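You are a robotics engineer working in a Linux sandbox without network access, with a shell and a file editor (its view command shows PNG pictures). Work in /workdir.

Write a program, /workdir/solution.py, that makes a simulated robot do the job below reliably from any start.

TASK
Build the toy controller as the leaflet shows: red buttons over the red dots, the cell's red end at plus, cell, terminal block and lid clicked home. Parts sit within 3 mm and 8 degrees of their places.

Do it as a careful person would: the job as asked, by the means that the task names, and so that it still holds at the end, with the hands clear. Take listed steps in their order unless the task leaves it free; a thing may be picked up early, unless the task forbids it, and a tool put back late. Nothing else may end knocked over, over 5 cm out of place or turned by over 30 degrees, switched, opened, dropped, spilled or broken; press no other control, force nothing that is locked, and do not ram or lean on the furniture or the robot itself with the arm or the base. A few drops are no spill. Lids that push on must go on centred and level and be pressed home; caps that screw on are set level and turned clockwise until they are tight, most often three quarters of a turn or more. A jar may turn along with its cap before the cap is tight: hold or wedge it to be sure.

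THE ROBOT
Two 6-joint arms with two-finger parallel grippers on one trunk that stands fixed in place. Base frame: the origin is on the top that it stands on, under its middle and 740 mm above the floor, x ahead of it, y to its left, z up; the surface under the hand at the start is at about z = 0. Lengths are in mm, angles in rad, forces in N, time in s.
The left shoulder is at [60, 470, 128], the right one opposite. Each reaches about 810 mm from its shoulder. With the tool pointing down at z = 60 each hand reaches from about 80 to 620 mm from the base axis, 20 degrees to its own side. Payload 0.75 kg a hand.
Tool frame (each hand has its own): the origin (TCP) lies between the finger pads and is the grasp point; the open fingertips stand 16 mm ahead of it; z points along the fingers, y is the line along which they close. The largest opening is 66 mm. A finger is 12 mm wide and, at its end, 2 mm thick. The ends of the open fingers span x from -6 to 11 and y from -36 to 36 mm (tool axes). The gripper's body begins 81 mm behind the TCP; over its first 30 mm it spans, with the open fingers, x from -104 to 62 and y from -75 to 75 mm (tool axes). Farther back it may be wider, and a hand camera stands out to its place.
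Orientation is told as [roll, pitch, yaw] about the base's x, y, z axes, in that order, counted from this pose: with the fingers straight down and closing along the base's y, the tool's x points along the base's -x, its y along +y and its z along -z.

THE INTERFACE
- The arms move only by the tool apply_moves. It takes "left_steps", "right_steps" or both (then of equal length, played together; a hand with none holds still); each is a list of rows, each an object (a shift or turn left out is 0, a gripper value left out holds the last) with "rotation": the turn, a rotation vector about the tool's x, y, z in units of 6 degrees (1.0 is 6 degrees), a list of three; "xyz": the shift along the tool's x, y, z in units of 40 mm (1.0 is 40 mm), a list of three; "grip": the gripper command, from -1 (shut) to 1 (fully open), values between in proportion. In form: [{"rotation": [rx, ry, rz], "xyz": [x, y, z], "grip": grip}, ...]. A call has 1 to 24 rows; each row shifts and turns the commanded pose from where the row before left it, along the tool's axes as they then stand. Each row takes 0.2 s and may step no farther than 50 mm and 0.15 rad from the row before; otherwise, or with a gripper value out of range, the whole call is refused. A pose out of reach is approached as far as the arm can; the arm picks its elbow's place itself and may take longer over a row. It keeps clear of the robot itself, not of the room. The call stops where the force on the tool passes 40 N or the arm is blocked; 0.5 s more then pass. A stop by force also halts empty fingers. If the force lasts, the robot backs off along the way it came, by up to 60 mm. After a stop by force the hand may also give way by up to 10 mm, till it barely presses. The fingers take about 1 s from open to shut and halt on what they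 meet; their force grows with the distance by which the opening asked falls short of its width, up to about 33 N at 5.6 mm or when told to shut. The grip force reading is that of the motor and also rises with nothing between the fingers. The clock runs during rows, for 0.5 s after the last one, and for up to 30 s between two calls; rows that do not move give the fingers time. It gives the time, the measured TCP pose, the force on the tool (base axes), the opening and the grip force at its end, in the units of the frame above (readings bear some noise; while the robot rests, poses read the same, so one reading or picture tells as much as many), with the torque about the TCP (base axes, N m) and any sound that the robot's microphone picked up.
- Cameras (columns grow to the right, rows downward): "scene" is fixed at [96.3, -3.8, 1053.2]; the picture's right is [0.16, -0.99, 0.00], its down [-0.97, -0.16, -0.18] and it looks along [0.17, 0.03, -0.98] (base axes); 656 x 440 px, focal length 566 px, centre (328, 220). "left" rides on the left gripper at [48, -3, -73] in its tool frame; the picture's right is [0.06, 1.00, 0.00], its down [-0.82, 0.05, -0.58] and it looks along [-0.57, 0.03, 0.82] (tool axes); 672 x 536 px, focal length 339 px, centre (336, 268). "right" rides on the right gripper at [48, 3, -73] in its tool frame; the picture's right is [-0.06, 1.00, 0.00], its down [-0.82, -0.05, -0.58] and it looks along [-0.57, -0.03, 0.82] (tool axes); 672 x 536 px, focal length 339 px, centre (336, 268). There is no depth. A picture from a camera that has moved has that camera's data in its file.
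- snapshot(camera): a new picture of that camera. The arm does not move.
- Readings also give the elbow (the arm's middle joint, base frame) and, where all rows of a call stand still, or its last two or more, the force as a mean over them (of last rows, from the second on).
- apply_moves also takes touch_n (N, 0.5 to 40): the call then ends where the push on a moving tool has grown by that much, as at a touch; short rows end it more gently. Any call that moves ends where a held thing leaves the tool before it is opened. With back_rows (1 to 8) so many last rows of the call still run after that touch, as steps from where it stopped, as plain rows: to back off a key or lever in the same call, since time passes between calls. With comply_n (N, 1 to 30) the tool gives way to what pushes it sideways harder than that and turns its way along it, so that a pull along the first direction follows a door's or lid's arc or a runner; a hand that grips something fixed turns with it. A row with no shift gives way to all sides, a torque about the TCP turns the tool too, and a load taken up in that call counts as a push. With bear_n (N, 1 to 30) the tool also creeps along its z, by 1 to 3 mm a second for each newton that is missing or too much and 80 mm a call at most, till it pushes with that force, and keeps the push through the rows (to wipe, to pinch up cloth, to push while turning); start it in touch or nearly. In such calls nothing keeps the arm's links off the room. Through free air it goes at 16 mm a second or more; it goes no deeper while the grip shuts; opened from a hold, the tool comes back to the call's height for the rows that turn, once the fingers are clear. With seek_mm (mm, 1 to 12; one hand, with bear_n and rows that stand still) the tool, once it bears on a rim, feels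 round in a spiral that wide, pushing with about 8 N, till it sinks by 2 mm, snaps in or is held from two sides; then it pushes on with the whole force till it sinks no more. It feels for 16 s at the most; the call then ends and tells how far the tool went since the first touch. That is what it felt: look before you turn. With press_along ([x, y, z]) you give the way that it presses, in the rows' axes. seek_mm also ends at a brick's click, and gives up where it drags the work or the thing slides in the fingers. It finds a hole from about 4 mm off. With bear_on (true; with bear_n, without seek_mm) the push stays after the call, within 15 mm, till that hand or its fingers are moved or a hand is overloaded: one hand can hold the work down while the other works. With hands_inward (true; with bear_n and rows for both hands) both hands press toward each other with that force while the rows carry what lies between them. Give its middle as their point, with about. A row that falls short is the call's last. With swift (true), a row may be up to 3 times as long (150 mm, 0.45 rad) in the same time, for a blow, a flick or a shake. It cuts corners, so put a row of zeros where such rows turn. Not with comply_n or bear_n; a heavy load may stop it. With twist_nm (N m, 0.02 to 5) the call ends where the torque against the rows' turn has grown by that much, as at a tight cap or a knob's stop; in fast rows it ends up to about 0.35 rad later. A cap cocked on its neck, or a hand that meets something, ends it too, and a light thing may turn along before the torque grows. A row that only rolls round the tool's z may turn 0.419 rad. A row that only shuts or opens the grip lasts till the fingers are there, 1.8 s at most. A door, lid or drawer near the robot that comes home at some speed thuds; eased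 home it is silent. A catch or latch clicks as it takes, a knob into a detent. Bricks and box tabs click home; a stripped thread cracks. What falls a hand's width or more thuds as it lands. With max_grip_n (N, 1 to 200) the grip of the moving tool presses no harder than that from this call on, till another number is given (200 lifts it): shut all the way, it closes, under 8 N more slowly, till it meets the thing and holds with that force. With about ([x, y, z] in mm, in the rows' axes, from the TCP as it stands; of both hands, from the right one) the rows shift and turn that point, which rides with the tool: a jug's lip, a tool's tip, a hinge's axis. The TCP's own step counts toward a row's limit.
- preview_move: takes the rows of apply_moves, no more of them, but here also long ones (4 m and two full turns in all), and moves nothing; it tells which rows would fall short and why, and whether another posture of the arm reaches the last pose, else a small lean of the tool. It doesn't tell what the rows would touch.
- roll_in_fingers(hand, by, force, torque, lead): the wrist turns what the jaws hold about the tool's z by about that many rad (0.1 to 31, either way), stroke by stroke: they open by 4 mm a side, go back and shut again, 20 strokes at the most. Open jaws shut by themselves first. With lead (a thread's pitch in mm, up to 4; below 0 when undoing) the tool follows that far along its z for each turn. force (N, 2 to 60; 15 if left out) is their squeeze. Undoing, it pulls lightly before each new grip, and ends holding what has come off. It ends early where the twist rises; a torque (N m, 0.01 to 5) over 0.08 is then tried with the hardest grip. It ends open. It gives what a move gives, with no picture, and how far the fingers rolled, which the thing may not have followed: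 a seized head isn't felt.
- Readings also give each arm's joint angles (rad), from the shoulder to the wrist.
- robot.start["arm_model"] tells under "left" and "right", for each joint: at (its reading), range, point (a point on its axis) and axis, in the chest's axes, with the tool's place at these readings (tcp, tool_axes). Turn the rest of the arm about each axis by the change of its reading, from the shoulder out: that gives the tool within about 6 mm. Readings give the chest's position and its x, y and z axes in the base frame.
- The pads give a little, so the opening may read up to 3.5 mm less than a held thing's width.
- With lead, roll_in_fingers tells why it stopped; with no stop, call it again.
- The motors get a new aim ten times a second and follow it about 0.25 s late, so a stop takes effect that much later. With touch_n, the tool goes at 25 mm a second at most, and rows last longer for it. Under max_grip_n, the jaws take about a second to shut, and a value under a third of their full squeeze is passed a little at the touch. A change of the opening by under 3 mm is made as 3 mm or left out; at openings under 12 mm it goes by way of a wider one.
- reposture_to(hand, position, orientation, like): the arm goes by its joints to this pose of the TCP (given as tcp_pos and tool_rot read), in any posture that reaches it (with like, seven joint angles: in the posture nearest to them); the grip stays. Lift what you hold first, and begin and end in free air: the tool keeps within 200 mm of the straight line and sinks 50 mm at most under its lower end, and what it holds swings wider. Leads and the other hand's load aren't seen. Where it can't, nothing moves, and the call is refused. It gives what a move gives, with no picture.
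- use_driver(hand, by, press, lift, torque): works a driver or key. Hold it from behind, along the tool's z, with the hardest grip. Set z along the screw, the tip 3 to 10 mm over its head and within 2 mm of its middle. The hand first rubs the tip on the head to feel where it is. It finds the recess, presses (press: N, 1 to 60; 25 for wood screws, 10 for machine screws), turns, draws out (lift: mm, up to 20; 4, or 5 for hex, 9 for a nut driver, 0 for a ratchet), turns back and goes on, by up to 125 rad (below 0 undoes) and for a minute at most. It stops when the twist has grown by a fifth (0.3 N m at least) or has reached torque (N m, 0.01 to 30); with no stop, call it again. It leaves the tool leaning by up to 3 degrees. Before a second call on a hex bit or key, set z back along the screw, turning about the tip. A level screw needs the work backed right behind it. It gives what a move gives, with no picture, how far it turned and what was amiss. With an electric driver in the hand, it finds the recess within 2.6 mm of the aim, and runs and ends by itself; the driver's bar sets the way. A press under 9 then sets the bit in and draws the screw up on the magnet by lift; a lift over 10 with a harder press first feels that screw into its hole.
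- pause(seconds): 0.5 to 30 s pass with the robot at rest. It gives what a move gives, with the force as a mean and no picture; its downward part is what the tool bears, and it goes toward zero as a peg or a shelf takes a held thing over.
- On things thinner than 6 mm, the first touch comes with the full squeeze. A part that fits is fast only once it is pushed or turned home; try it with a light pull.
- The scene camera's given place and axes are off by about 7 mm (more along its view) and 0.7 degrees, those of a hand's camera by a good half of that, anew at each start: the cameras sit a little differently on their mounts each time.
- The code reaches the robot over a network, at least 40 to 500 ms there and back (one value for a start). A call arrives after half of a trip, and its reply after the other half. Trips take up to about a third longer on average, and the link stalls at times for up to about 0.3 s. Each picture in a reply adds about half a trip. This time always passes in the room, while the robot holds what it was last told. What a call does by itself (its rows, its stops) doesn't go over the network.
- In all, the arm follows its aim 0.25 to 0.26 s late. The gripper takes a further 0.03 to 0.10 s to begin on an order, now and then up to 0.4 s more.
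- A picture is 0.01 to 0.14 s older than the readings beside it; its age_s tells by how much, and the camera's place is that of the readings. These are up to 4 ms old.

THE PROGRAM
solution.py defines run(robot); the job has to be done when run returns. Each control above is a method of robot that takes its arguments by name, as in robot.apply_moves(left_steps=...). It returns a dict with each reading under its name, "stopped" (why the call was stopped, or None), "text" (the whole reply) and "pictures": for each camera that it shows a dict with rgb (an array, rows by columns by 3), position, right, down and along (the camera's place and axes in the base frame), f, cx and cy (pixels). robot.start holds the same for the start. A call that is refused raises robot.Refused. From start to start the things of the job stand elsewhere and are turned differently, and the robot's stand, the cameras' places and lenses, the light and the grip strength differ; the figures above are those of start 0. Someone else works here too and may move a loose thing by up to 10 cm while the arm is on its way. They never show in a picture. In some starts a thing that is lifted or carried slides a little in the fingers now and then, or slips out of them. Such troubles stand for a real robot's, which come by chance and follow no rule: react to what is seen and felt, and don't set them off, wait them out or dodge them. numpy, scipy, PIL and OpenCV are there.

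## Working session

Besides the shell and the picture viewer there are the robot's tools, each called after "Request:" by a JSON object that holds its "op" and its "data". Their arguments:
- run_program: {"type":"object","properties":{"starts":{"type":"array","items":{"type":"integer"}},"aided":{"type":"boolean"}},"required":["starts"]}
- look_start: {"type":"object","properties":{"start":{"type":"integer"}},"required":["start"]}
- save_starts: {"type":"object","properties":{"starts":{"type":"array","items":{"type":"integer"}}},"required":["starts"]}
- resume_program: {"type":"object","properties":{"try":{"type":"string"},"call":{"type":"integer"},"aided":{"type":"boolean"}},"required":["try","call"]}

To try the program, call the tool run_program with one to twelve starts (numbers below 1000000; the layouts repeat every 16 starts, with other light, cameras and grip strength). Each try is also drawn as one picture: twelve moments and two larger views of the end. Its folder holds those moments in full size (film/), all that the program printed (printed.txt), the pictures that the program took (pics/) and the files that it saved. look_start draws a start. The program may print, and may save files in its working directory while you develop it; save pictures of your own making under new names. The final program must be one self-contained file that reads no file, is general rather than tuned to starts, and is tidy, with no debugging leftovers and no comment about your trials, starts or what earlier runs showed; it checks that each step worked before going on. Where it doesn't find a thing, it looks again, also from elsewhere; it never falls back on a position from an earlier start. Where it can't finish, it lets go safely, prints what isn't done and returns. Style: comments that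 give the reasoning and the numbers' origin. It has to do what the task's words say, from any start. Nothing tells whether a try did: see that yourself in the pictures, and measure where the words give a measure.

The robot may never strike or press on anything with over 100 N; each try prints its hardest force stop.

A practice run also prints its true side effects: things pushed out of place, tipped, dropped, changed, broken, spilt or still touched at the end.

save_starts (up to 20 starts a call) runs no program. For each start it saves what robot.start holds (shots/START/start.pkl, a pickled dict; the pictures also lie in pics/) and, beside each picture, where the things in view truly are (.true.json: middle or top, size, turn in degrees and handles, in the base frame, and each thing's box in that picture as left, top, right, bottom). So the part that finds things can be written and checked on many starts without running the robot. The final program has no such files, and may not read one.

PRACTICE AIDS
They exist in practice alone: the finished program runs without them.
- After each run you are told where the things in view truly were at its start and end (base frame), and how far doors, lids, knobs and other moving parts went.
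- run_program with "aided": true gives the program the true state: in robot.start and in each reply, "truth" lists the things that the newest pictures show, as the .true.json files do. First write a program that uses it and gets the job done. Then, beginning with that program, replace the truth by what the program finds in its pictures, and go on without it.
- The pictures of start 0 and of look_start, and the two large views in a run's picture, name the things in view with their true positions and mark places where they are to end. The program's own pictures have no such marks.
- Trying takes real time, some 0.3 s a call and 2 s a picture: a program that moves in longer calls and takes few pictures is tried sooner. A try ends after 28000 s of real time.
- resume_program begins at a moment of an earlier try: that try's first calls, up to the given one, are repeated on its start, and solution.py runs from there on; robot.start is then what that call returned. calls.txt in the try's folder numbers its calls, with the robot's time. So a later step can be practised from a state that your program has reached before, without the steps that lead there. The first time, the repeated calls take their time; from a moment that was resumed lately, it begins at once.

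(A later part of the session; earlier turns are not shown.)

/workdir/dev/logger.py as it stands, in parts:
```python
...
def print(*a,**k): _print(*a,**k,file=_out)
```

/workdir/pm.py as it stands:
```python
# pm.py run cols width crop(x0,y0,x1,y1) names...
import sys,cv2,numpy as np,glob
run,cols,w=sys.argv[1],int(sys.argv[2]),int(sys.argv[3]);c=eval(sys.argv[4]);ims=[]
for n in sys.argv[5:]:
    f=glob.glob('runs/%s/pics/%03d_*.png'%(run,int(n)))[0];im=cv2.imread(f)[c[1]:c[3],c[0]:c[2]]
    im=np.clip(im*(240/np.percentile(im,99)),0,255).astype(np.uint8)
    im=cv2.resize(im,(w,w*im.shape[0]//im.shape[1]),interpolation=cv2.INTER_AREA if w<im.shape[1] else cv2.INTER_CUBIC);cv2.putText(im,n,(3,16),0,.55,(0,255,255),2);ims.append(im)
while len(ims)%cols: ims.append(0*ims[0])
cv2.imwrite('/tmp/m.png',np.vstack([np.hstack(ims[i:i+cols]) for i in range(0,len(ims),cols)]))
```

```bash
cd /workdir && sed -n 1600,2236p solution.py
```

```text
# ----------------------------------------------------------------------------- the places

class Place:
    """Where a part belongs. Its underside meets the rim `depth` over its seat; it is let go `short` of it."""

    def __init__(self, name, kind, seat, depth, short=0.0, clicks=False):
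        self.name, self.kind, self.seat, self.depth, self.short, self.clicks = name, kind, seat, depth, short, clicks
        self.turns = [np.eye(4)] + [pose(axes=rz(np.pi))] * (kind in REVERSIBLE)
        self.ways = [raised(seat, short) @ turn for turn in self.turns]


LID_SEAT = pose([0, 0, WALL_TOP + 2])
BUTTON_TOP = FLOOR + 18.4
SIDES = ["left"] * 4 + ["right"] * 4
SWITCH_PLACES = [Place(f"{side} switch {k % 4 + 1}", SWITCH, arm @ pose([23, 0, FLOOR + 7.9]), POCKET_TOP - FLOOR)
                 for k, (side, arm) in enumerate(zip(SIDES, ARMS_OF_CROSSES))]
PAD_PLACES = [Place(f"{side} key pad {k % 4 + 1}", PAD, arm @ pose([30, 0, BUTTON_TOP + 16], rz(QUARTER)), 9.8, 1.5)
              for k, (side, arm) in enumerate(zip(SIDES, ARMS_OF_CROSSES))]
# The leaflet's steps. The cell is let go early, since the fingers would meet the rails of its holder.
# A step that comes again is checked once more, after the work beside it.
STEPS = [[Place("cell", CELL, pose([0, -24, FLOOR + 7]), 12.6, 3.0, clicks=True)],
         [Place("terminal block", TERMINAL, pose([0, 24, FLOOR + 7.4]), 5.0, clicks=True)],
         SWITCH_PLACES[:4], SWITCH_PLACES[4:], SWITCH_PLACES[:4],
         [Place("lid", LID, LID_SEAT, LID_HEIGHT - 2, clicks=True)], PAD_PLACES[:4], PAD_PLACES[4:], PAD_PLACES[:4]]
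PLACES = list(dict.fromkeys(itertools.chain(*STEPS)))


# ----------------------------------------------------------------------------- the job

def nearest_way(kind, where, to):
    """Of the poses that look the same as `where`, the one most like `to`."""
    if kind is CELL:
        local = where[:3, :3].T @ to[:3, 2]
        return where @ pose(axes=rx(np.arctan2(-local[1], local[2])))
    ways = [where] + [where @ pose(axes=rz(np.pi))] * (kind in REVERSIBLE)
    return min(ways, key=lambda way: norm(difference(way, to)[3:]))


SWITCH_TOP = Model(block("black", span(13.9), span(4.85), (5, 7.9))
                   + block("red", span(2.45, 7), span(2.2), (7, 10.5)))
BUTTON = np.array([7, 0, 10.5])
PRESSES = 3         # a part that hasn't clicked by then is taken out again, unless it is seen to be home
# Slides of a held part between the fingers, in the tool's axes: across the camera's line of sight, and along it.
SLIDES = np.array(list(itertools.product(np.arange(-16, 17) / 4, [0], np.arange(-12, 13) / 2))) @ ry(-26.6 * DEG).T
FIXED = 1e-4        # the doubt of what a fit must leave alone
# Five newtons more down and three round and round: enough to slide down a lead-in against the
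# joints' friction, and well short of the nine that drag the mat.
WIGGLE = [[0, 0, -2], [0, 0, -5]] + [rz(k * 45 * DEG) @ [3, 0, -5] for k in range(16)] + [[0, 0, -5]] * 2
# Newtons toward the contact and down: the cell's end finds its contact, then slides down along it.
CELL_PUSHES = (1.5, 0), (3, 0), (3, 0), (3, 0.5), (3, 2), (3, 3.5), (2, 4.5), (1.5, 4.5)


class Hold:
    """A part in the fingers: the plan that it was taken for, and its pose in the tool's frame."""

    def __init__(self, plan, in_hand):
        self.part, self.grasp, self.width, self.in_hand = plan.part, plan.grasp, plan.width, in_hand

    @property
    def pinch(self):
        """The middle of the fingers' hold, in the part's frame."""
        return apply(inverse(self.in_hand), [TIP_MIDDLE, 0, TIP - 3])


class Descent:
    """A way down to a pose that ends more exactly with each try.

    Friction makes small corrections erratic. So each try backs off and comes down with every
    joint going the same way as before; the arm then errs alike, and the error can be trimmed off.
    Joints that the way down hardly turns are swung into line at the top, clear of all neighbours.
    """

    def __init__(self, arm, tool, way_up=UP):
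        self.arm, self.aimed, self.trim, self.share = arm, None, np.zeros(6), 0.8
        self.back = arm.joints(shifted(tool, 16 * way_up)) - arm.joints(tool)
        # It takes about 8 mrad for a joint to break free and slide steadily.
        self.swing = np.copysign(np.maximum(0.008 - abs(self.back), 0), self.back)

    def next_try(self, tool):
        """The joint readings to pass through. Later tries trim off less of the error, as more of it is chance."""
        goals = []
        if self.aimed is not None:
            self.trim, self.share = self.trim + self.share * (self.aimed - self.arm.q), 0.5
            goals = [self.arm.q + share * self.back for share in (0.6, 1)]
        self.aimed = self.arm.joints(tool)
        return (goals + [self.aimed + self.trim + self.back + share * self.swing for share in (1, 1, 0.4, 0)]
                + [self.aimed + self.trim + share * self.back for share in (0.7, 0.4, 0.2, 0.06, 0)])


class Job:
    """The whole job. One arm works at a time, while the other is parked."""

    def __init__(self, robot):
        self.link, self.scene = Link(robot), Scene()
        self.arms = [Arm(self.link, side) for side in SHOULDER]
        self.working = None
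        self.lid = LID_SEAT

    # ------------------------------------------------------------------------- getting about

    def parking(self, arm):
        """Out of the other arm's way, high over its own end of the table."""
        s = np.sign(SHOULDER[arm.side][1])
        return solve_joints(arm.side, pose([300, 400 * s, 150], rz(-0.28 * s) @ FINGERS_DOWN))

    def park(self):
        if self.working:
            self.travel(self.working, self.working.calibration.tool(self.parking(self.working)))
            self.working = None

    def move(self, arm, goals, opening=None, **options):
        """Follows the goals, and checks that the arm got there and still has its part."""
        why = arm.follow(goals, opening, **options)
        if arm.held and arm.opening < arm.held.width / 3:
            raise Trouble(f"the {arm.held.part.kind.name} has left the fingers")
        if why:
            raise Trouble(f"the {arm.side} arm stopped: {why}")

    def slide(self, arm, goal, mm=8, opening=None):
        self.move(arm, arm.straight(arm.tool, goal, mm), opening)

    def lower(self, arm, goal, mm, free=True):
        """The last bit of a way down, in short rows."""
        self.move(arm, arm.straight(arm.tool, goal, mm), onward=True, free=free)

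    def travel(self, arm, goal, opening=None):
        """Turns the joints evenly to the goal, lifting the hand wherever it would pass too low."""
        if self.working not in (None, arm):
            self.park()
        self.working = arm
        start, end = arm.q, arm.joints(goal)
        n = int(max(abs(end - start).max() / 0.12, norm((goal - arm.tool)[:3, 3]) / 38)) + 1
        path = np.array([arm.calibration.tool(start + (end - start) * k / n) for k in range(n + 1)])
        room = Room(self.scene.heights(), 8)
        clear = room.clearance(path, max(arm.opening, opening or 0), 0)
        if arm.held:
            load = apply(arm.held.in_hand, arm.held.part.kind.edges)
            clear = np.minimum(clear, room.over(path, load, room.for_fingers))
        # 20 mm cover the arm's sag and sway; a short hop needs no more room than it has at its ends.
        lifts = np.clip((20 if n > 2 else min(20, clear[0], clear[-1])) - clear, 0, 150)
        lifts = np.max([np.r_[lifts[1:], 0], lifts, np.r_[0, lifts[:-1]]], 0)
        lifts = (lifts - 12 * abs(np.arange(n + 1) - np.arange(n + 1)[:, None])).max(1)
        poses = [raised(T, lift) for T, lift in zip(path[:-1], lifts)][int(lifts[0] < 2):]
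        poses += [raised(goal, lift) for lift in np.arange(lifts[-1], 2, -12)]
        goals = [q + min(0, spare_lean(arm, q)) * np.array([0, -1, 1, 0, 0, 0]) for q in map(arm.joints, poses)]
        goals = [np.clip(q, JOINT_LOW - 0.1, JOINT_HIGH + 0.03) for q in goals]
        # The last row is short, so that the soft arm doesn't swing past its goal.
        self.move(arm, goals + [end + 0.2 * (([start] + goals)[-1] - end), end], opening)

    # ------------------------------------------------------------------------- looking

    def viewpoint(self, arm, point, distance, sight, radius):
        """A tool pose from which the camera sees this far round the point, clear of the fingers, and its cost."""
        room, options = Room(self.scene.heights(), 8), []
        axes = np.array([rz(k * 15 * DEG) @ ry(pitch * DEG) @ FINGERS_DOWN
                         for k in range(24) for pitch in range(-45, 46, 15)])
        # The fingertips stand in row 227 of the picture, so the point is put in a row above them.
        for share, row in itertools.product((1, 0.8, 1.2), (140, 60, 210)):
            line = axes @ arm.calibration.eye[:3, :3] @ unit(rays([(CENTRE[0], row)])[0])
            tools = np.tile(np.eye(4), (len(axes), 1, 1))
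            tools[:, :3, :3] = axes
            tools[:, :3, 3] = point - share * distance * line - axes @ arm.calibration.eye[:3, 3]
            turning = np.nan_to_num(abs(arm.calibration.rough_joints(tools) - arm.q).max(1))
            cost = strain(arm, tools) + 0.4 * turning + 2 * abs(share - 1) + abs(row - 140) / 200
            cost += (4 if distance > 200 else 20) * (1 - line @ sight)
            cost += 20 * (row < radius * FOCAL / (share * distance))
            cost[room.clearance(tools, WIDE_OPEN, 0) < 25] = np.inf
            options.append((cost.min(), tools[cost.argmin()]))
        return min(options, key=lambda option: option[0])

    def look_at(self, arms, point, distance, sight=-UP, focus=None, radius=20):
        """Looks with the handier arm, and adds what it sees to the scene. Gives the view, or None."""
        options = [(*self.viewpoint(arm, np.array(point, float), distance, sight, radius), arm) for arm in arms]
        cost, tool, arm = min(options, key=lambda option: option[0] + (option[2] is not self.working))
        if np.isfinite(cost):
            self.travel(arm, tool, WIDE_OPEN)
            view = arm.look()
            if view.doubt < 4:
                self.scene.update(view, focus)
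                return view
        return None

    def get_bearings(self, arm):
        """Looks at the housing from all round till the arm knows where it stands."""
        s = -np.sign(SHOULDER[arm.side][1])
        for k in range(12):
            with contextlib.suppress(*MISHAPS):
                self.look_at([arm], [s * (20 + 50 * (k % 2)), 20 * (k % 3) - 10 * (k // 3), 15], 250 - 12 * (k // 2))
            if len(arm.calibration.sightings) >= 2:
                self.scene.base = arm.calibration.base
                return
        raise Trouble(f"the {arm.side} hand's camera doesn't find the housing")

    def survey(self, arm, round_=0, till=None):
        """Looks over this arm's half of the table; each round does so from other places."""
        s = -np.sign(SHOULDER[arm.side][1])
        shift = rz(2.4 * round_) @ [40.0 * min(round_, 1), 0, 0]
        for x, y in ((150, -80), (320, -70), (330, 60), (180, 50), (310, 180), (170, 190), (20, 170), (20, -70)):
            if not (till and self.scene.loose(till)):
                with contextlib.suppress(*MISHAPS):     # one look less does no harm
                    self.look_at([arm], np.array([s * x, y, 15]) + shift, 250 - 20 * (round_ % 3),
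                                 rot(shift / 150) @ -UP)

    def search(self, kind, round_):
        """Looks for a part of this kind: first round where one went missing, then everywhere."""
        spots = [spot for missed, spot in self.scene.missed if missed is kind][-2:]
        self.scene.missed = [entry for entry in self.scene.missed if entry[0] is not kind]
        for spot, k in itertools.product(spots[::-1], range(4)):
            if not self.scene.loose(kind):
                self.look_at(self.arms, spot * [1, 1, 0] + rz(2.1 * k) @ [60 * (k > 0), 0, 15], 230)
        for arm in self.arms[::-1 if kind is PAD else 1]:
            self.survey(arm, round_, kind)

    # ------------------------------------------------------------------------- taking and putting

    def choose(self, places):
        """The best plan for any loose part. Stops are weighed only if no part goes straight in with ease."""
        kind = places[0].kind
        rooms = {part: Room(self.scene.heights(part)) for part in self.scene.loose(kind)}
        for part, room in rooms.items():
            if part.on_the_work:        # it has fallen there or sits askew, and is cleared before it is hemmed in
                plan = plan_carry(part, places, self.arms, room, True)
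                if np.isfinite(plan.cost) or part.wanted_sight() is not None:
                    return plan
        plans = [plan_carry(part, places, self.arms, room, False) for part, room in rooms.items()]
        for plan in plans:
            plan.cost += 2 * max(0, 0.8 - plan.part.merit) + 0.3 * (plan.arm is not self.working)
        if min(plan.cost for plan in plans) > 2.8:
            def handiness(part):
                taking = grasp_costs(kind, [part.where], self.arms, rooms[part], 0.3)[0] + part.grudge(self.arms)
                return taking.min() + 2 * (part.where[2, 2] < 0.7) + 2 * max(0, 0.8 - part.merit) - 2 * part.on_its_way
            for part in sorted(rooms, key=handiness):
                plans.append(plan_carry(part, places, self.arms, rooms[part], True))
                if np.isfinite(plans[-1].cost):
                    break
        return min(plans, key=lambda plan: (plan.cost, plan.part.inspections))

    def approach(self, plan):
        """Hovers over the part and looks. Gives the tool's pose for the grasp, or None if the part isn't as thought."""
        arm, old = plan.arm, plan.part
        old.failures.append((arm, old.where @ plan.tool))       # struck out once the part has been set down well
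        self.travel(arm, raised(old.where @ plan.tool, HOVER), plan.width + 2 * GAP + 8)
        self.scene.update(arm.look(), old)
        for part in self.scene.loose(old.kind):
            where = nearest_way(old.kind, part.where, old.where)
            change = difference(where, old.where)
            if part is not old and norm(change[:3]) < 9 and norm(change[3:]) < 12 * DEG:
                part.where, plan.part = where, part
                tool = where @ plan.tool
                if Room(self.scene.heights(part)).clearance(tool[None], plan.width, plan.gap)[0] > -1.5:
                    return tool
        return None

    def take(self, plan, tool):
        """Comes down on the part, grips it, checks the hold by the opening and by eye, and lifts it."""
        arm, part = plan.arm, plan.part
        # The fingers come in along the faces that they are to hold.
        way_in = UP - tool[:3, 1] * tool[2, 1]
        over = shifted(tool, 12 * way_in)
        descent = Descent(arm, over, way_in)
        for k in range(4):
            self.move(arm, descent.next_try(over), None if k else plan.width + 2 * plan.gap, free=False)
< truncated lines 265-359 >
...face in model.faces if norm(face[0].mean(0) - middle) < 48 or place.kind is LID]
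        hiding = [(part.kind.model, part.where) for part in self.scene.parts
                  if part.place and (part.kind is PAD) == on_lid]
        found = fit_about(near, middle, seen, [view.without((place.kind.model, where), *hiding)],
                          [0.7, 0.7, FIXED, FIXED, FIXED, 0.002], (2, 1, 1, 0))
        return nearest_way(place.kind, found @ inverse(frame) @ place.seat, where)

    def sight_held(self, arm, place, in_the_open=True):
        """Takes a picture and gives the poses of the held part and of its seat."""
        view = arm.look()
        where = self.see_held(arm, view) if in_the_open or place.kind in (LID, CELL) else arm.tool @ arm.held.in_hand
        return where, self.seat_in_view(place, view, where)

    def line_up(self, arm, place, over, lean=0.0):
        """Brings the part to `over` from its seat, leaning about its y. Gives how high it then is over the seat."""
        edges = place.kind.edges
        foot = edges[edges[:, 2] < edges[:, 2].min() + 0.3]
        _, seat = self.sight_held(arm, place)
        tool = shifted(seat @ pose(axes=ry(lean)), over) @ inverse(arm.held.in_hand)
        descent = Descent(arm, tool)
        for k in range(6):
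            if not arm.calibration.joints(tool)[2] > JOINT_LOW[2] + 0.05:       # so far out, the arm is too erratic
                raise Trouble(f"the {place.kind.name} is held too awkwardly to be fitted")
            self.move(arm, descent.next_try(tool), free=False)
            where, seat = self.sight_held(arm, place)
            wanted = shifted(seat @ pose(axes=ry(lean)), over)
            gaps = apply(where, foot) - apply(wanted, foot)
            # The lead-ins are 1 mm wide.
            if abs(gaps[:, :2]).max() < 0.5 + 0.1 * k and np.ptp(gaps[:, 2]) < 1.5:
                break
            if gaps[:, 2].min() > 5 and k > 0:
                raise Trouble(f"something is in the way of the {place.kind.name}")
            tool = wanted @ inverse(arm.held.in_hand)
        return (where - seat)[2, 3]

    def set_in(self, arm, place):
        """Lowers the held part into its place, and gives the seat's pose.

        What is least sure is the part's shift along the fingers' faces, so later tries aim to either side.
        """
        clicks = self.link.clicks
        for aside in (0, 0, 1.2, -1.2):
            height = self.line_up(arm, place, aside * unit(np.cross(arm.tool[:3, 1], UP)) + (place.depth + 2.5) * UP)
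            self.lower(arm, raised(arm.tool, place.short - height - 0.7 * (place.kind is not PAD)), 2, free=False)
            for wiggled in (False, True):
                where, seat = self.sight_held(arm, place, in_the_open=False)
                error = difference(where, seat)
                enough = max(place.short + 1.5, place.depth / 2 + 0.3 if wiggled else place.depth / 3)
                if self.link.clicks > clicks or error[2] < enough and norm(error[3:]) < 5 * DEG:
                    return seat
                if not wiggled:
                    arm.bear(where[:3, 3], WIGGLE)
            self.slide(arm, raised(arm.tool, place.depth + 18 - error[2]), 6)
        raise Trouble(f"the {place.kind.name} doesn't go into its place")

    def set_in_cell(self, arm, place):
        """As set_in, for the cell. It has half a millimetre of play and wedges if an end lands on a contact.

        So it goes in as by hand: the held end first, pushed against its contact, which frees the other end.
        """
        end = np.sign(arm.held.pinch[0])
        for _ in range(3):
            height = self.line_up(arm, place, [-end, 0, place.depth + 2.5], end * 4 * DEG)
            self.lower(arm, raised(arm.tool, place.depth - 3.3 - height), 2, free=False)
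            pinch = apply(arm.tool @ arm.held.in_hand, arm.held.pinch)
            arm.bear(pinch, [[end * along, 0, -down] for along, down in CELL_PUSHES])
            where, seat = self.sight_held(arm, place)
            error = difference(where, seat)
            if error[2] < 7.5 and norm(error[3:]) < 7 * DEG:        # both ends are below the contacts' lead-ins
                # Levelling, the hand aims at the very seat: if it rose at all, a tight cell would lift the housing.
                self.lower(arm, seat @ inverse(where) @ arm.tool, 1.5, free=False)
                arm.bear(pinch, [-force * UP for force in (2, 4, 6, 6, 6)])
                return seat
            self.slide(arm, raised(arm.tool, place.depth + 18 - error[2]), 6)
        raise Trouble("the cell doesn't go into its holder")

    def push_home(self, arm, point, clicks):
        """Pushes down harder and harder till a click is heard. The parts take 8 to 15 N."""
        for force in (10, 16, 22, 28):
            if self.link.clicks == clicks:
                arm.bear(point, [-share * force * UP for share in (0.3, 0.6, 0.8, 1, 1, 1)])

    def insert(self, plan):
        """Carries the held part over the housing's walls, sets it in and lets go."""
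        arm, part, place = plan.arm, plan.part, plan.place
        high = max(place.depth + 18, WALL_TOP + 6 - place.seat[2, 3] - part.kind.edges[:, 2].min())
        self.travel(arm, raised(plan.goal, high - place.short) @ inverse(arm.held.in_hand))
        clicks, seat = self.link.clicks, raised(plan.goal, -place.short)
        try:
            seat = self.set_in_cell(arm, place) if part.kind is CELL else self.set_in(arm, place)
            if place.clicks and not place.short:
                self.push_home(arm, seat[:3, 3], clicks)
        except Trouble:
            if self.link.clicks == clicks:      # what has clicked is never pulled at: the housing would come along
                raise
        part.clicked = self.link.clicks > clicks
        self.let_go(arm, seat, place)

    def press(self, part):
        """Presses on the part's top with the shut fingers till it clicks."""
        # A cell that lies aslant is pressed toward its high end; anywhere else would wedge it tighter.
        slant = part.where[2, 0] / DEG * (part.kind is CELL)
        top = apply(part.where, [np.sign(slant) * np.clip(3 * (abs(slant) - 2), 0, 17), 0, 0])
        top += UP * part.kind.model.points[:, 2].max()
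        # The tips' long side lies across the part, where it can't slip off a round back.
        tools = np.array([pose(top, rz(s * QUARTER) @ FINGERS_DOWN) @ inverse(FINGERTIPS) for s in (-1, 1)])
        costs = [strain(arm, tools) + 0.3 * (arm is not self.working) for arm in self.arms]
        a, k = np.unravel_index(np.argmin(costs), (2, 2))
        arm, tool, clicks = self.arms[a], tools[k], self.link.clicks
        part.presses += 1
        self.travel(arm, raised(tool, 22), 0)
        arm.look()
        self.slide(arm, raised(tool, 10), 6)
        self.lower(arm, tool, 3, free=False)
        self.push_home(arm, top, clicks)
        part.clicked = self.link.clicks > clicks
        self.slide(arm, raised(arm.tool, HOVER), 12)

    def see_fitted(self, part, place, views, others):
        """The poses of a fitted part and of its seat, and how well the views bear the part out."""
        seats = [self.seat_in_view(place, view, part.where) for view in views]
        seat, views = seats[-1], [view.without(*others) for view in views]
        if part.kind is not PAD:        # its cap hides its collar; other seats show well enough to true up each view
            for view, seen in zip(views, seats):
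                view.camera = seat @ inverse(seen) @ view.camera
        model, doubt = part.kind.model, [1, 1, 2, 0.1, 0.1, 0.05]
        if part.kind is SWITCH:     # its dark sides hardly show among its neighbours; its top tells how high it stands
            model, doubt = SWITCH_TOP, [2, 2, 3] + [FIXED] * 3
        if part.kind is PAD:        # its small cap shows a lean poorly, and its collar allows little
            doubt = [1, 1, 2, 0.02, 0.02, 0.05]
        # A fit on blurred pictures reaches farther, but glare may draw it off; so a sharp one is tried as well.
        fits = [fit(model, seat, views, doubt, softens) for softens in ((1, 1, 0, 0), (4, 3, 2, 2, 1, 1, 0))]
        where = min(fits, key=lambda where: sum(misfit(model, where, view) for view in views))
        self.scene.parts.remove(part)
        for view in views:
            self.scene.weigh(view)
        self.scene.parts.append(part)
        merit = np.mean([merit_of(part.kind, where, view) for view in views])
        if part.kind is SWITCH and not any(view.shows_colour("red", apply(where, BUTTON)) for view in views):
            merit = 0
        return where, seat, merit

    def sits_right(self, part, views, neighbours):
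        others = [(other.kind.model, other.where) for other in neighbours]
        place, part.place = part.place, None
        part.where, seat, merit = self.see_fitted(part, place, views, others)
        part.place, error = place, difference(nearest_way(part.kind, part.where, seat), seat)
        # The task allows 3 mm and 8 degrees. A part caught on a lead-in stands 2 mm high or more;
        # one that has yet to click may do so, as long as it lies level.
        high, askew = 2.5 if part.kind is PAD else 1.7, 8 * DEG
        if place.clicks and part.presses < PRESSES:
            high, askew = place.depth / 2 + 1, 14 * DEG
        in_place = norm(error[:2]) < 2.8 and -2.5 < error[2] < high and norm(error[3:]) < askew
        return part.clicked or merit > 0.4 and in_place

    def inspect(self, step):
        """Looks at a step's parts from two sides, or from four. One that doesn't sit right is loose again."""
        parts = doubted = [part for part in self.scene.parts if part.place in step]
        for sights in ((-0.35, -0.4, -1), (0.35, 0.1, -1)), ((-0.4, 0.15, -1), (0.3, -0.45, -1)):
            if doubted:
                middle = np.mean([part.place.seat[:3, 3] for part in doubted], 0)
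                distance = 190 if step[0].kind is LID else 150
                views = [self.look_at(self.arms, middle, distance, unit(np.array(sight)), radius=45)
                         for sight in sights]
                if None in views:
                    raise Trouble("the work can't be looked at")
                doubted = [part for part in doubted
                           if not self.sits_right(part, views, [other for other in parts if other is not part])]
        for part in parts:
            if part in doubted:
                part.place = None
            elif part.kind is LID:
                self.lid = nearest_way(LID, part.where, LID_SEAT)
        return not doubted

    # ------------------------------------------------------------------------- the whole

    def recover(self, troubles):
        """After trouble: lifts the hand clear, puts down what it still holds, and looks at the spot."""
        arm = self.working
        if arm is None:
            return
        spot = (arm.tool @ FINGERTIPS)[:3, 3]
        if arm.held and arm.opening < arm.held.width / 3:
            self.scene.missed.append((arm.held.part.kind, spot))
            arm.held = None
        if spot[2] < 80:
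            with contextlib.suppress(Trouble):
                self.slide(arm, raised(arm.tool, 40), 10)
        if troubles > 1:
            arm.jump(self.parking(arm))
        if arm.held:
            self.set_aside(arm)
        self.look_at(self.arms, spot * [1, 1, 0] + 15 * UP, 210)

    def advance(self, places, attempt):
        """Does the next thing toward filling one of these places."""
        kind = places[0].kind
        if not self.scene.loose(kind):
            return self.search(kind, attempt + 1)
        plan = self.choose(places)
        part, sight = plan.part, plan.part.wanted_sight()
        if sight is not None or not np.isfinite(plan.cost):
            part.inspections += 1
            return self.look_at(self.arms, part.where[:3, 3], 160, -UP if sight is None else sight, part)
        tool = self.approach(plan)
        if tool is not None:
            self.take(plan, tool)
            if plan.place:
                self.insert(plan)
            else:
                plan.part.failures.clear()
                self.put_down(plan.arm, plan.goal)

    def open_places(self, step):
        return [place for place in step if not any(part.place is place for part in self.scene.parts)]

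    def unclicked(self):
        """The fitted parts that have yet to click. A pop is put down to the one that was fitted last."""
        parts = [part for place in PLACES if place.clicks for part in self.scene.parts if part.place is place]
        for part in [part for part in parts if part.clicked][max(self.link.clicks, 0):]:
            part.clicked, part.presses = False, 0
        return [part for part in parts if not part.clicked]

    def do_step(self, step):
        """Works at one step of the leaflet till it is seen to be done, or the tries are used up."""
        troubles = 0
        for attempt in range(10 * len(step) + 12):
            try:
                if troubles:
                    self.recover(troubles)
                troubles = 0
                if self.open_places(step):
                    self.advance(self.open_places(step), attempt)
                elif self.inspect(step):
                    unheard = [part for part in self.unclicked() if part.presses < PRESSES]
                    if not unheard:
                        return True
                    self.press(unheard[0])
            except MISHAPS as trouble:
                print(f"Trying again, since {trouble}.")
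                troubles += 1
        return False

    def work(self):
        """Gets both arms' bearings, finds the parts and follows the leaflet as far as it can."""
        for arm in self.arms:
            arm.find_fingertips([self.link.start["pictures"][arm.side]["rgb"]])
            arm.jump(self.parking(arm))
        for arm in self.arms[::-1]:
            self.get_bearings(arm)
            self.survey(arm)
        for step in STEPS:
            if not self.do_step(step):
                return

    def withdraw(self):
        """Puts down what is still held and takes the hands clear of the work."""
        for troubles in range(3):
            with contextlib.suppress(*MISHAPS):
                if troubles or any(arm.held for arm in self.arms):
                    self.recover(troubles)
                return self.park()

    def undone(self):
        """The places that are empty, or whose parts haven't been heard to click."""
        done = [part.place for part in self.scene.parts if part not in self.unclicked()]
        return [place.name for place in PLACES if place not in done]


def run(robot):
    job = Job(robot)
    try:
        job.work()
    except MISHAPS as trouble:
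        print(f"Stopped: {trouble}.")
    job.withdraw()
    undone = job.undone()
    print("Not done: " + ", ".join(undone) + "." if undone else "The controller is built.")
```

```bash
cd /workdir && python3 pm.py 034_start175213 5 320 "(86,60,586,460)" 69 72 74 80 84 87 91 102 105 107 115 118 122 125 130 134 139 142 146 150 154 159 161 164 169 173 175 177 179 181
```

```text
(no output)
```

View /tmp/m.png

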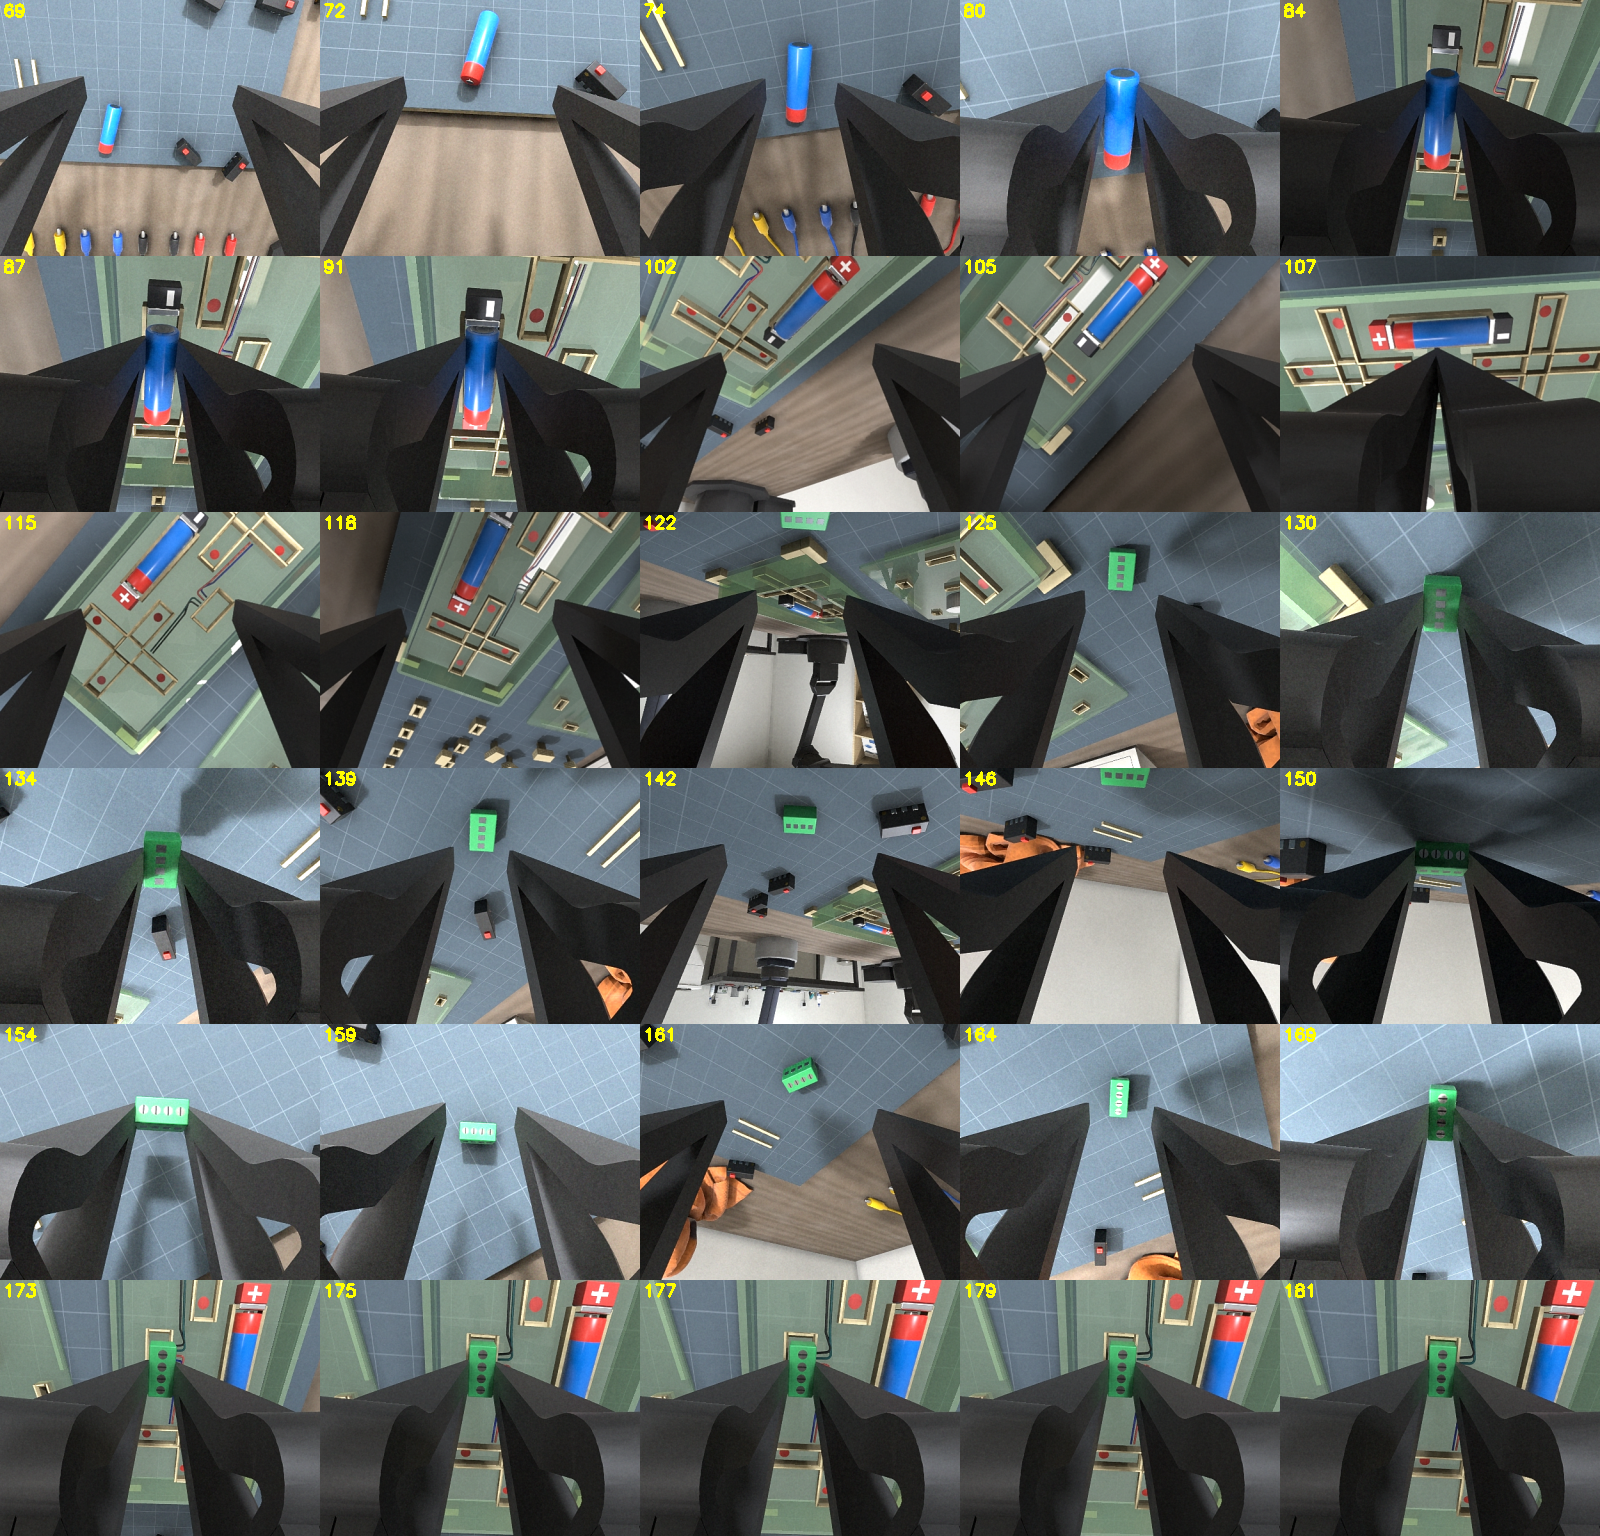

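```bash
cd /workdir && sed -n 56,72p runs/034_start175213/calls.txt | tr '\n' ';'; echo; python3 pm.py 034_start175213 3 500 "(0,0,672,536)" 56 58 69; cp /tmp/m.png /tmp/m1.png
python3 - <<'E'
import re
for run in ('034_start197615','033_start63523'):
    L=[l.split() for l in open(f'/workdir/runs/{run}/calls.txt')]
    s=''.join({'apply_moves':'m','snapshot':'S','reposture_to':'R','pause':'p'}.get(l[3],'?') for l in L if len(l)>3)
    print(run)
    for i in range(0,len(s),100): print(i+1,s[i:i+100])
E
ls runs/034_start197615/pics | grep png | sed 's/.png//' | tr '\n' ' '
```

```text
56 141.2 s apply_moves;57 141.8 s snapshot;58 146.7 s apply_moves;59 150.0 s apply_moves;60 151.8 s apply_moves;61 153.6 s apply_moves;62 154.0 s snapshot;63 156.2 s apply_moves;64 161.7 s apply_moves;65 162.2 s snapshot;66 165.6 s apply_moves;67 166.1 s snapshot;68 168.3 s apply_moves;69 170.8 s apply_moves;70 172.0 s apply_moves;71 172.5 s snapshot;72 174.8 s apply_moves;
034_start197615
1 RRmSmSmSmSmSmSmSmSmSmSmmSmSmSmSmSmSmSmSmSmSmmSmmmSmmSmSmSmSmmmSmmmmmmmSmSmSmmmmmmSmSmmSmmSmmmSmmmSmm
101 mmSmSmSmmmmmSmmSmSmSmSmSmSmmmmmmmSmSmmSmmmmSmmSmSmSmSmSmSmSmmmSmmmmSmmSmSmSmSmmmmSmmmmmSmmSmSmSmSmSm
201 mmSmSmmmmmmSmmSmSmSmSmmmSmSmSmmmmSmmSmSmSmSmSmmmSmmmmmSmmSmmmmSmmSmSmmmmSmmSmSmSmSmSmmmmSmmmmmSmmSmm
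301 mmSmSmmSmmmmSmmSmSmSmSmmmmSmmmmmSmmmSmSmmSmmmmSmmmSmmmmSmSmSmmmSmmSmSmSmSmmmSmSmSmSmSmmmmmmSmmSmSmSm
401 SmSmSmSmmmmmmmSmSmSmmmmmSmmSmSmSmSmSmmmmSmmmmmSmmmSmSmSmSmSmSmmmSmmmmSmmSmSmSmSmSmSmSmmmSmmmmmSmmSmS
501 mSmSmSmSmSmmmSmmSmmSmmmmmSmmSmSmSmmmSmmmSmmSmSmSmSmSmSmmmSmSmmmmSmmSmSmSmSmSmSmmmmSmmmmSmmmmSmSmSmmm
601 SmSmSmmSm
033_start63523
1 RRmSmSmSmSmSmSmSmSmSmSmmSmSmSmSmSmSmSmSmmSmSmmSmmmmmmSmmmSmSmSmSmmmSmmmmmmmmmSmSmSmmmmmmSmSmmSmSmSmS
101 mmmmmmSmmSmmmmSmSmSmSmmmSmmSmmmmSmSmmSmmmmSmmSmmmmSmSmmSmmmmmSmmSmSmSmSmSmmmmmmmmmmmSmSmSmmmmmmSmSmm
201 SmmmmmmmSmSmSmmmSmmSmSmSmSmmmSmmmmSmmmSmSmSmSmSmmmmSmmmSmmmSmSmSmSmSmSmmmSmmmmSmmSmSmSmSmmmmSmSmmmSm
301 mmmmSmmSmmmmSmSmmSmmmmSmmmSmSmSmSmSmSmmmmmSmSmmmmSmmmSmSmSmSmSmSmSmmmSmmmmmmSmmSmmmmSmmmSmSmmmmmSmmm
401 SmSmSmSmSmSmSmmmmSmmmmSmmSmmmmSmSmmSmmmmmmSmmmSmSmSmSmSmSmSmmmSmSmSmSmmSmmmmmSmmSmSmSmSmmmmmmmSmSmmS
501 mmmmSmmSmSmSmSmSmSmmmSmmmmmSmmSmSmSmSmSmSmSmSmmmSmmmmmSmmSmSmSmSmSmSmmmSmmmmmSmmSmSmSmSmSmSmSmmmSmSm
601 SmmmSmmSmSmSmSmmmmSmmmmSmmSmSmSmSmSmmmSmmmmSmmSmSmSmSmmmSmSmmmmmSmmSmSmSmSmSmSmmmSmSmSmSm
000_left 000_right 000_scene 005_right 007_right 010_right 012_right 015_right 017_right 020_right 022_right 025_right 027_right 031_left 034_left 036_left 039_left 041_left 044_left 046_left 049_left 052_left 055_left 059_left 064_left 068_left 070_left 073_left 075_left 080_left 090_right 093_right 095_right 104_right 106_right 110_left 114_left 118_left 123_left 129_left 131_left 134_left 141_left 144_left 146_left 149_left 151_left 153_left 155_left 165_right 167_right 171_left 176_left 180_left 182_left 184_left 186_left 188_left 191_left 193_left 197_left 203_left 206_left 208_left 210_left 212_left 218_left 225_left 228_left 230_left 232_left 234_left 237_left 241_left 244_left 251_left 255_left 257_left 259_left 261_left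 265_left 268_left 270_left 275_left 278_left 280_left 283_left 285_left 287_left 291_left 298_left 301_left 306_left 310_right 312_right 317_right 320_right 322_right 325_right 327_right 329_right 334_left 341_left 344_left 349_left 351_left 354_right 360_right 363_right 365_right 367_right 369_right 374_right 381_right 385_right 387_right 390_right 396_right 400_right 405_right 407_right 409_right 413_right 417_right 419_right 421_right 423_right 427_right 429_right 431_right 433_right 435_right 443_right 446_right 448_right 450_right 452_right 454_right 456_right 458_right 467_right 469_right 471_right 477_right 480_right 483_right 485_right 487_right 489_right 494_right 500_right 504_right 506_right 509_right 511_right 513_right 515_right 519_right 524_right 527_right 529_right 531_right 533_right 535_right 538_right 540_right 544_right 550_right 553_right 555_right 557_right 559_right 561_right 563_right 565_right 570_right 573_left 576_right 582_right 585_right 587_right 589_right 593_right 598_right 601_right 603_right 605_right 607_right 609_right 611_right 615_right 617_right 622_right 625_right 627_right 629_right 632_right 634_right 636_right 641_right 646_right 651_right 653_right 655_right 659_right 661_right 664_right 667_left 
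```

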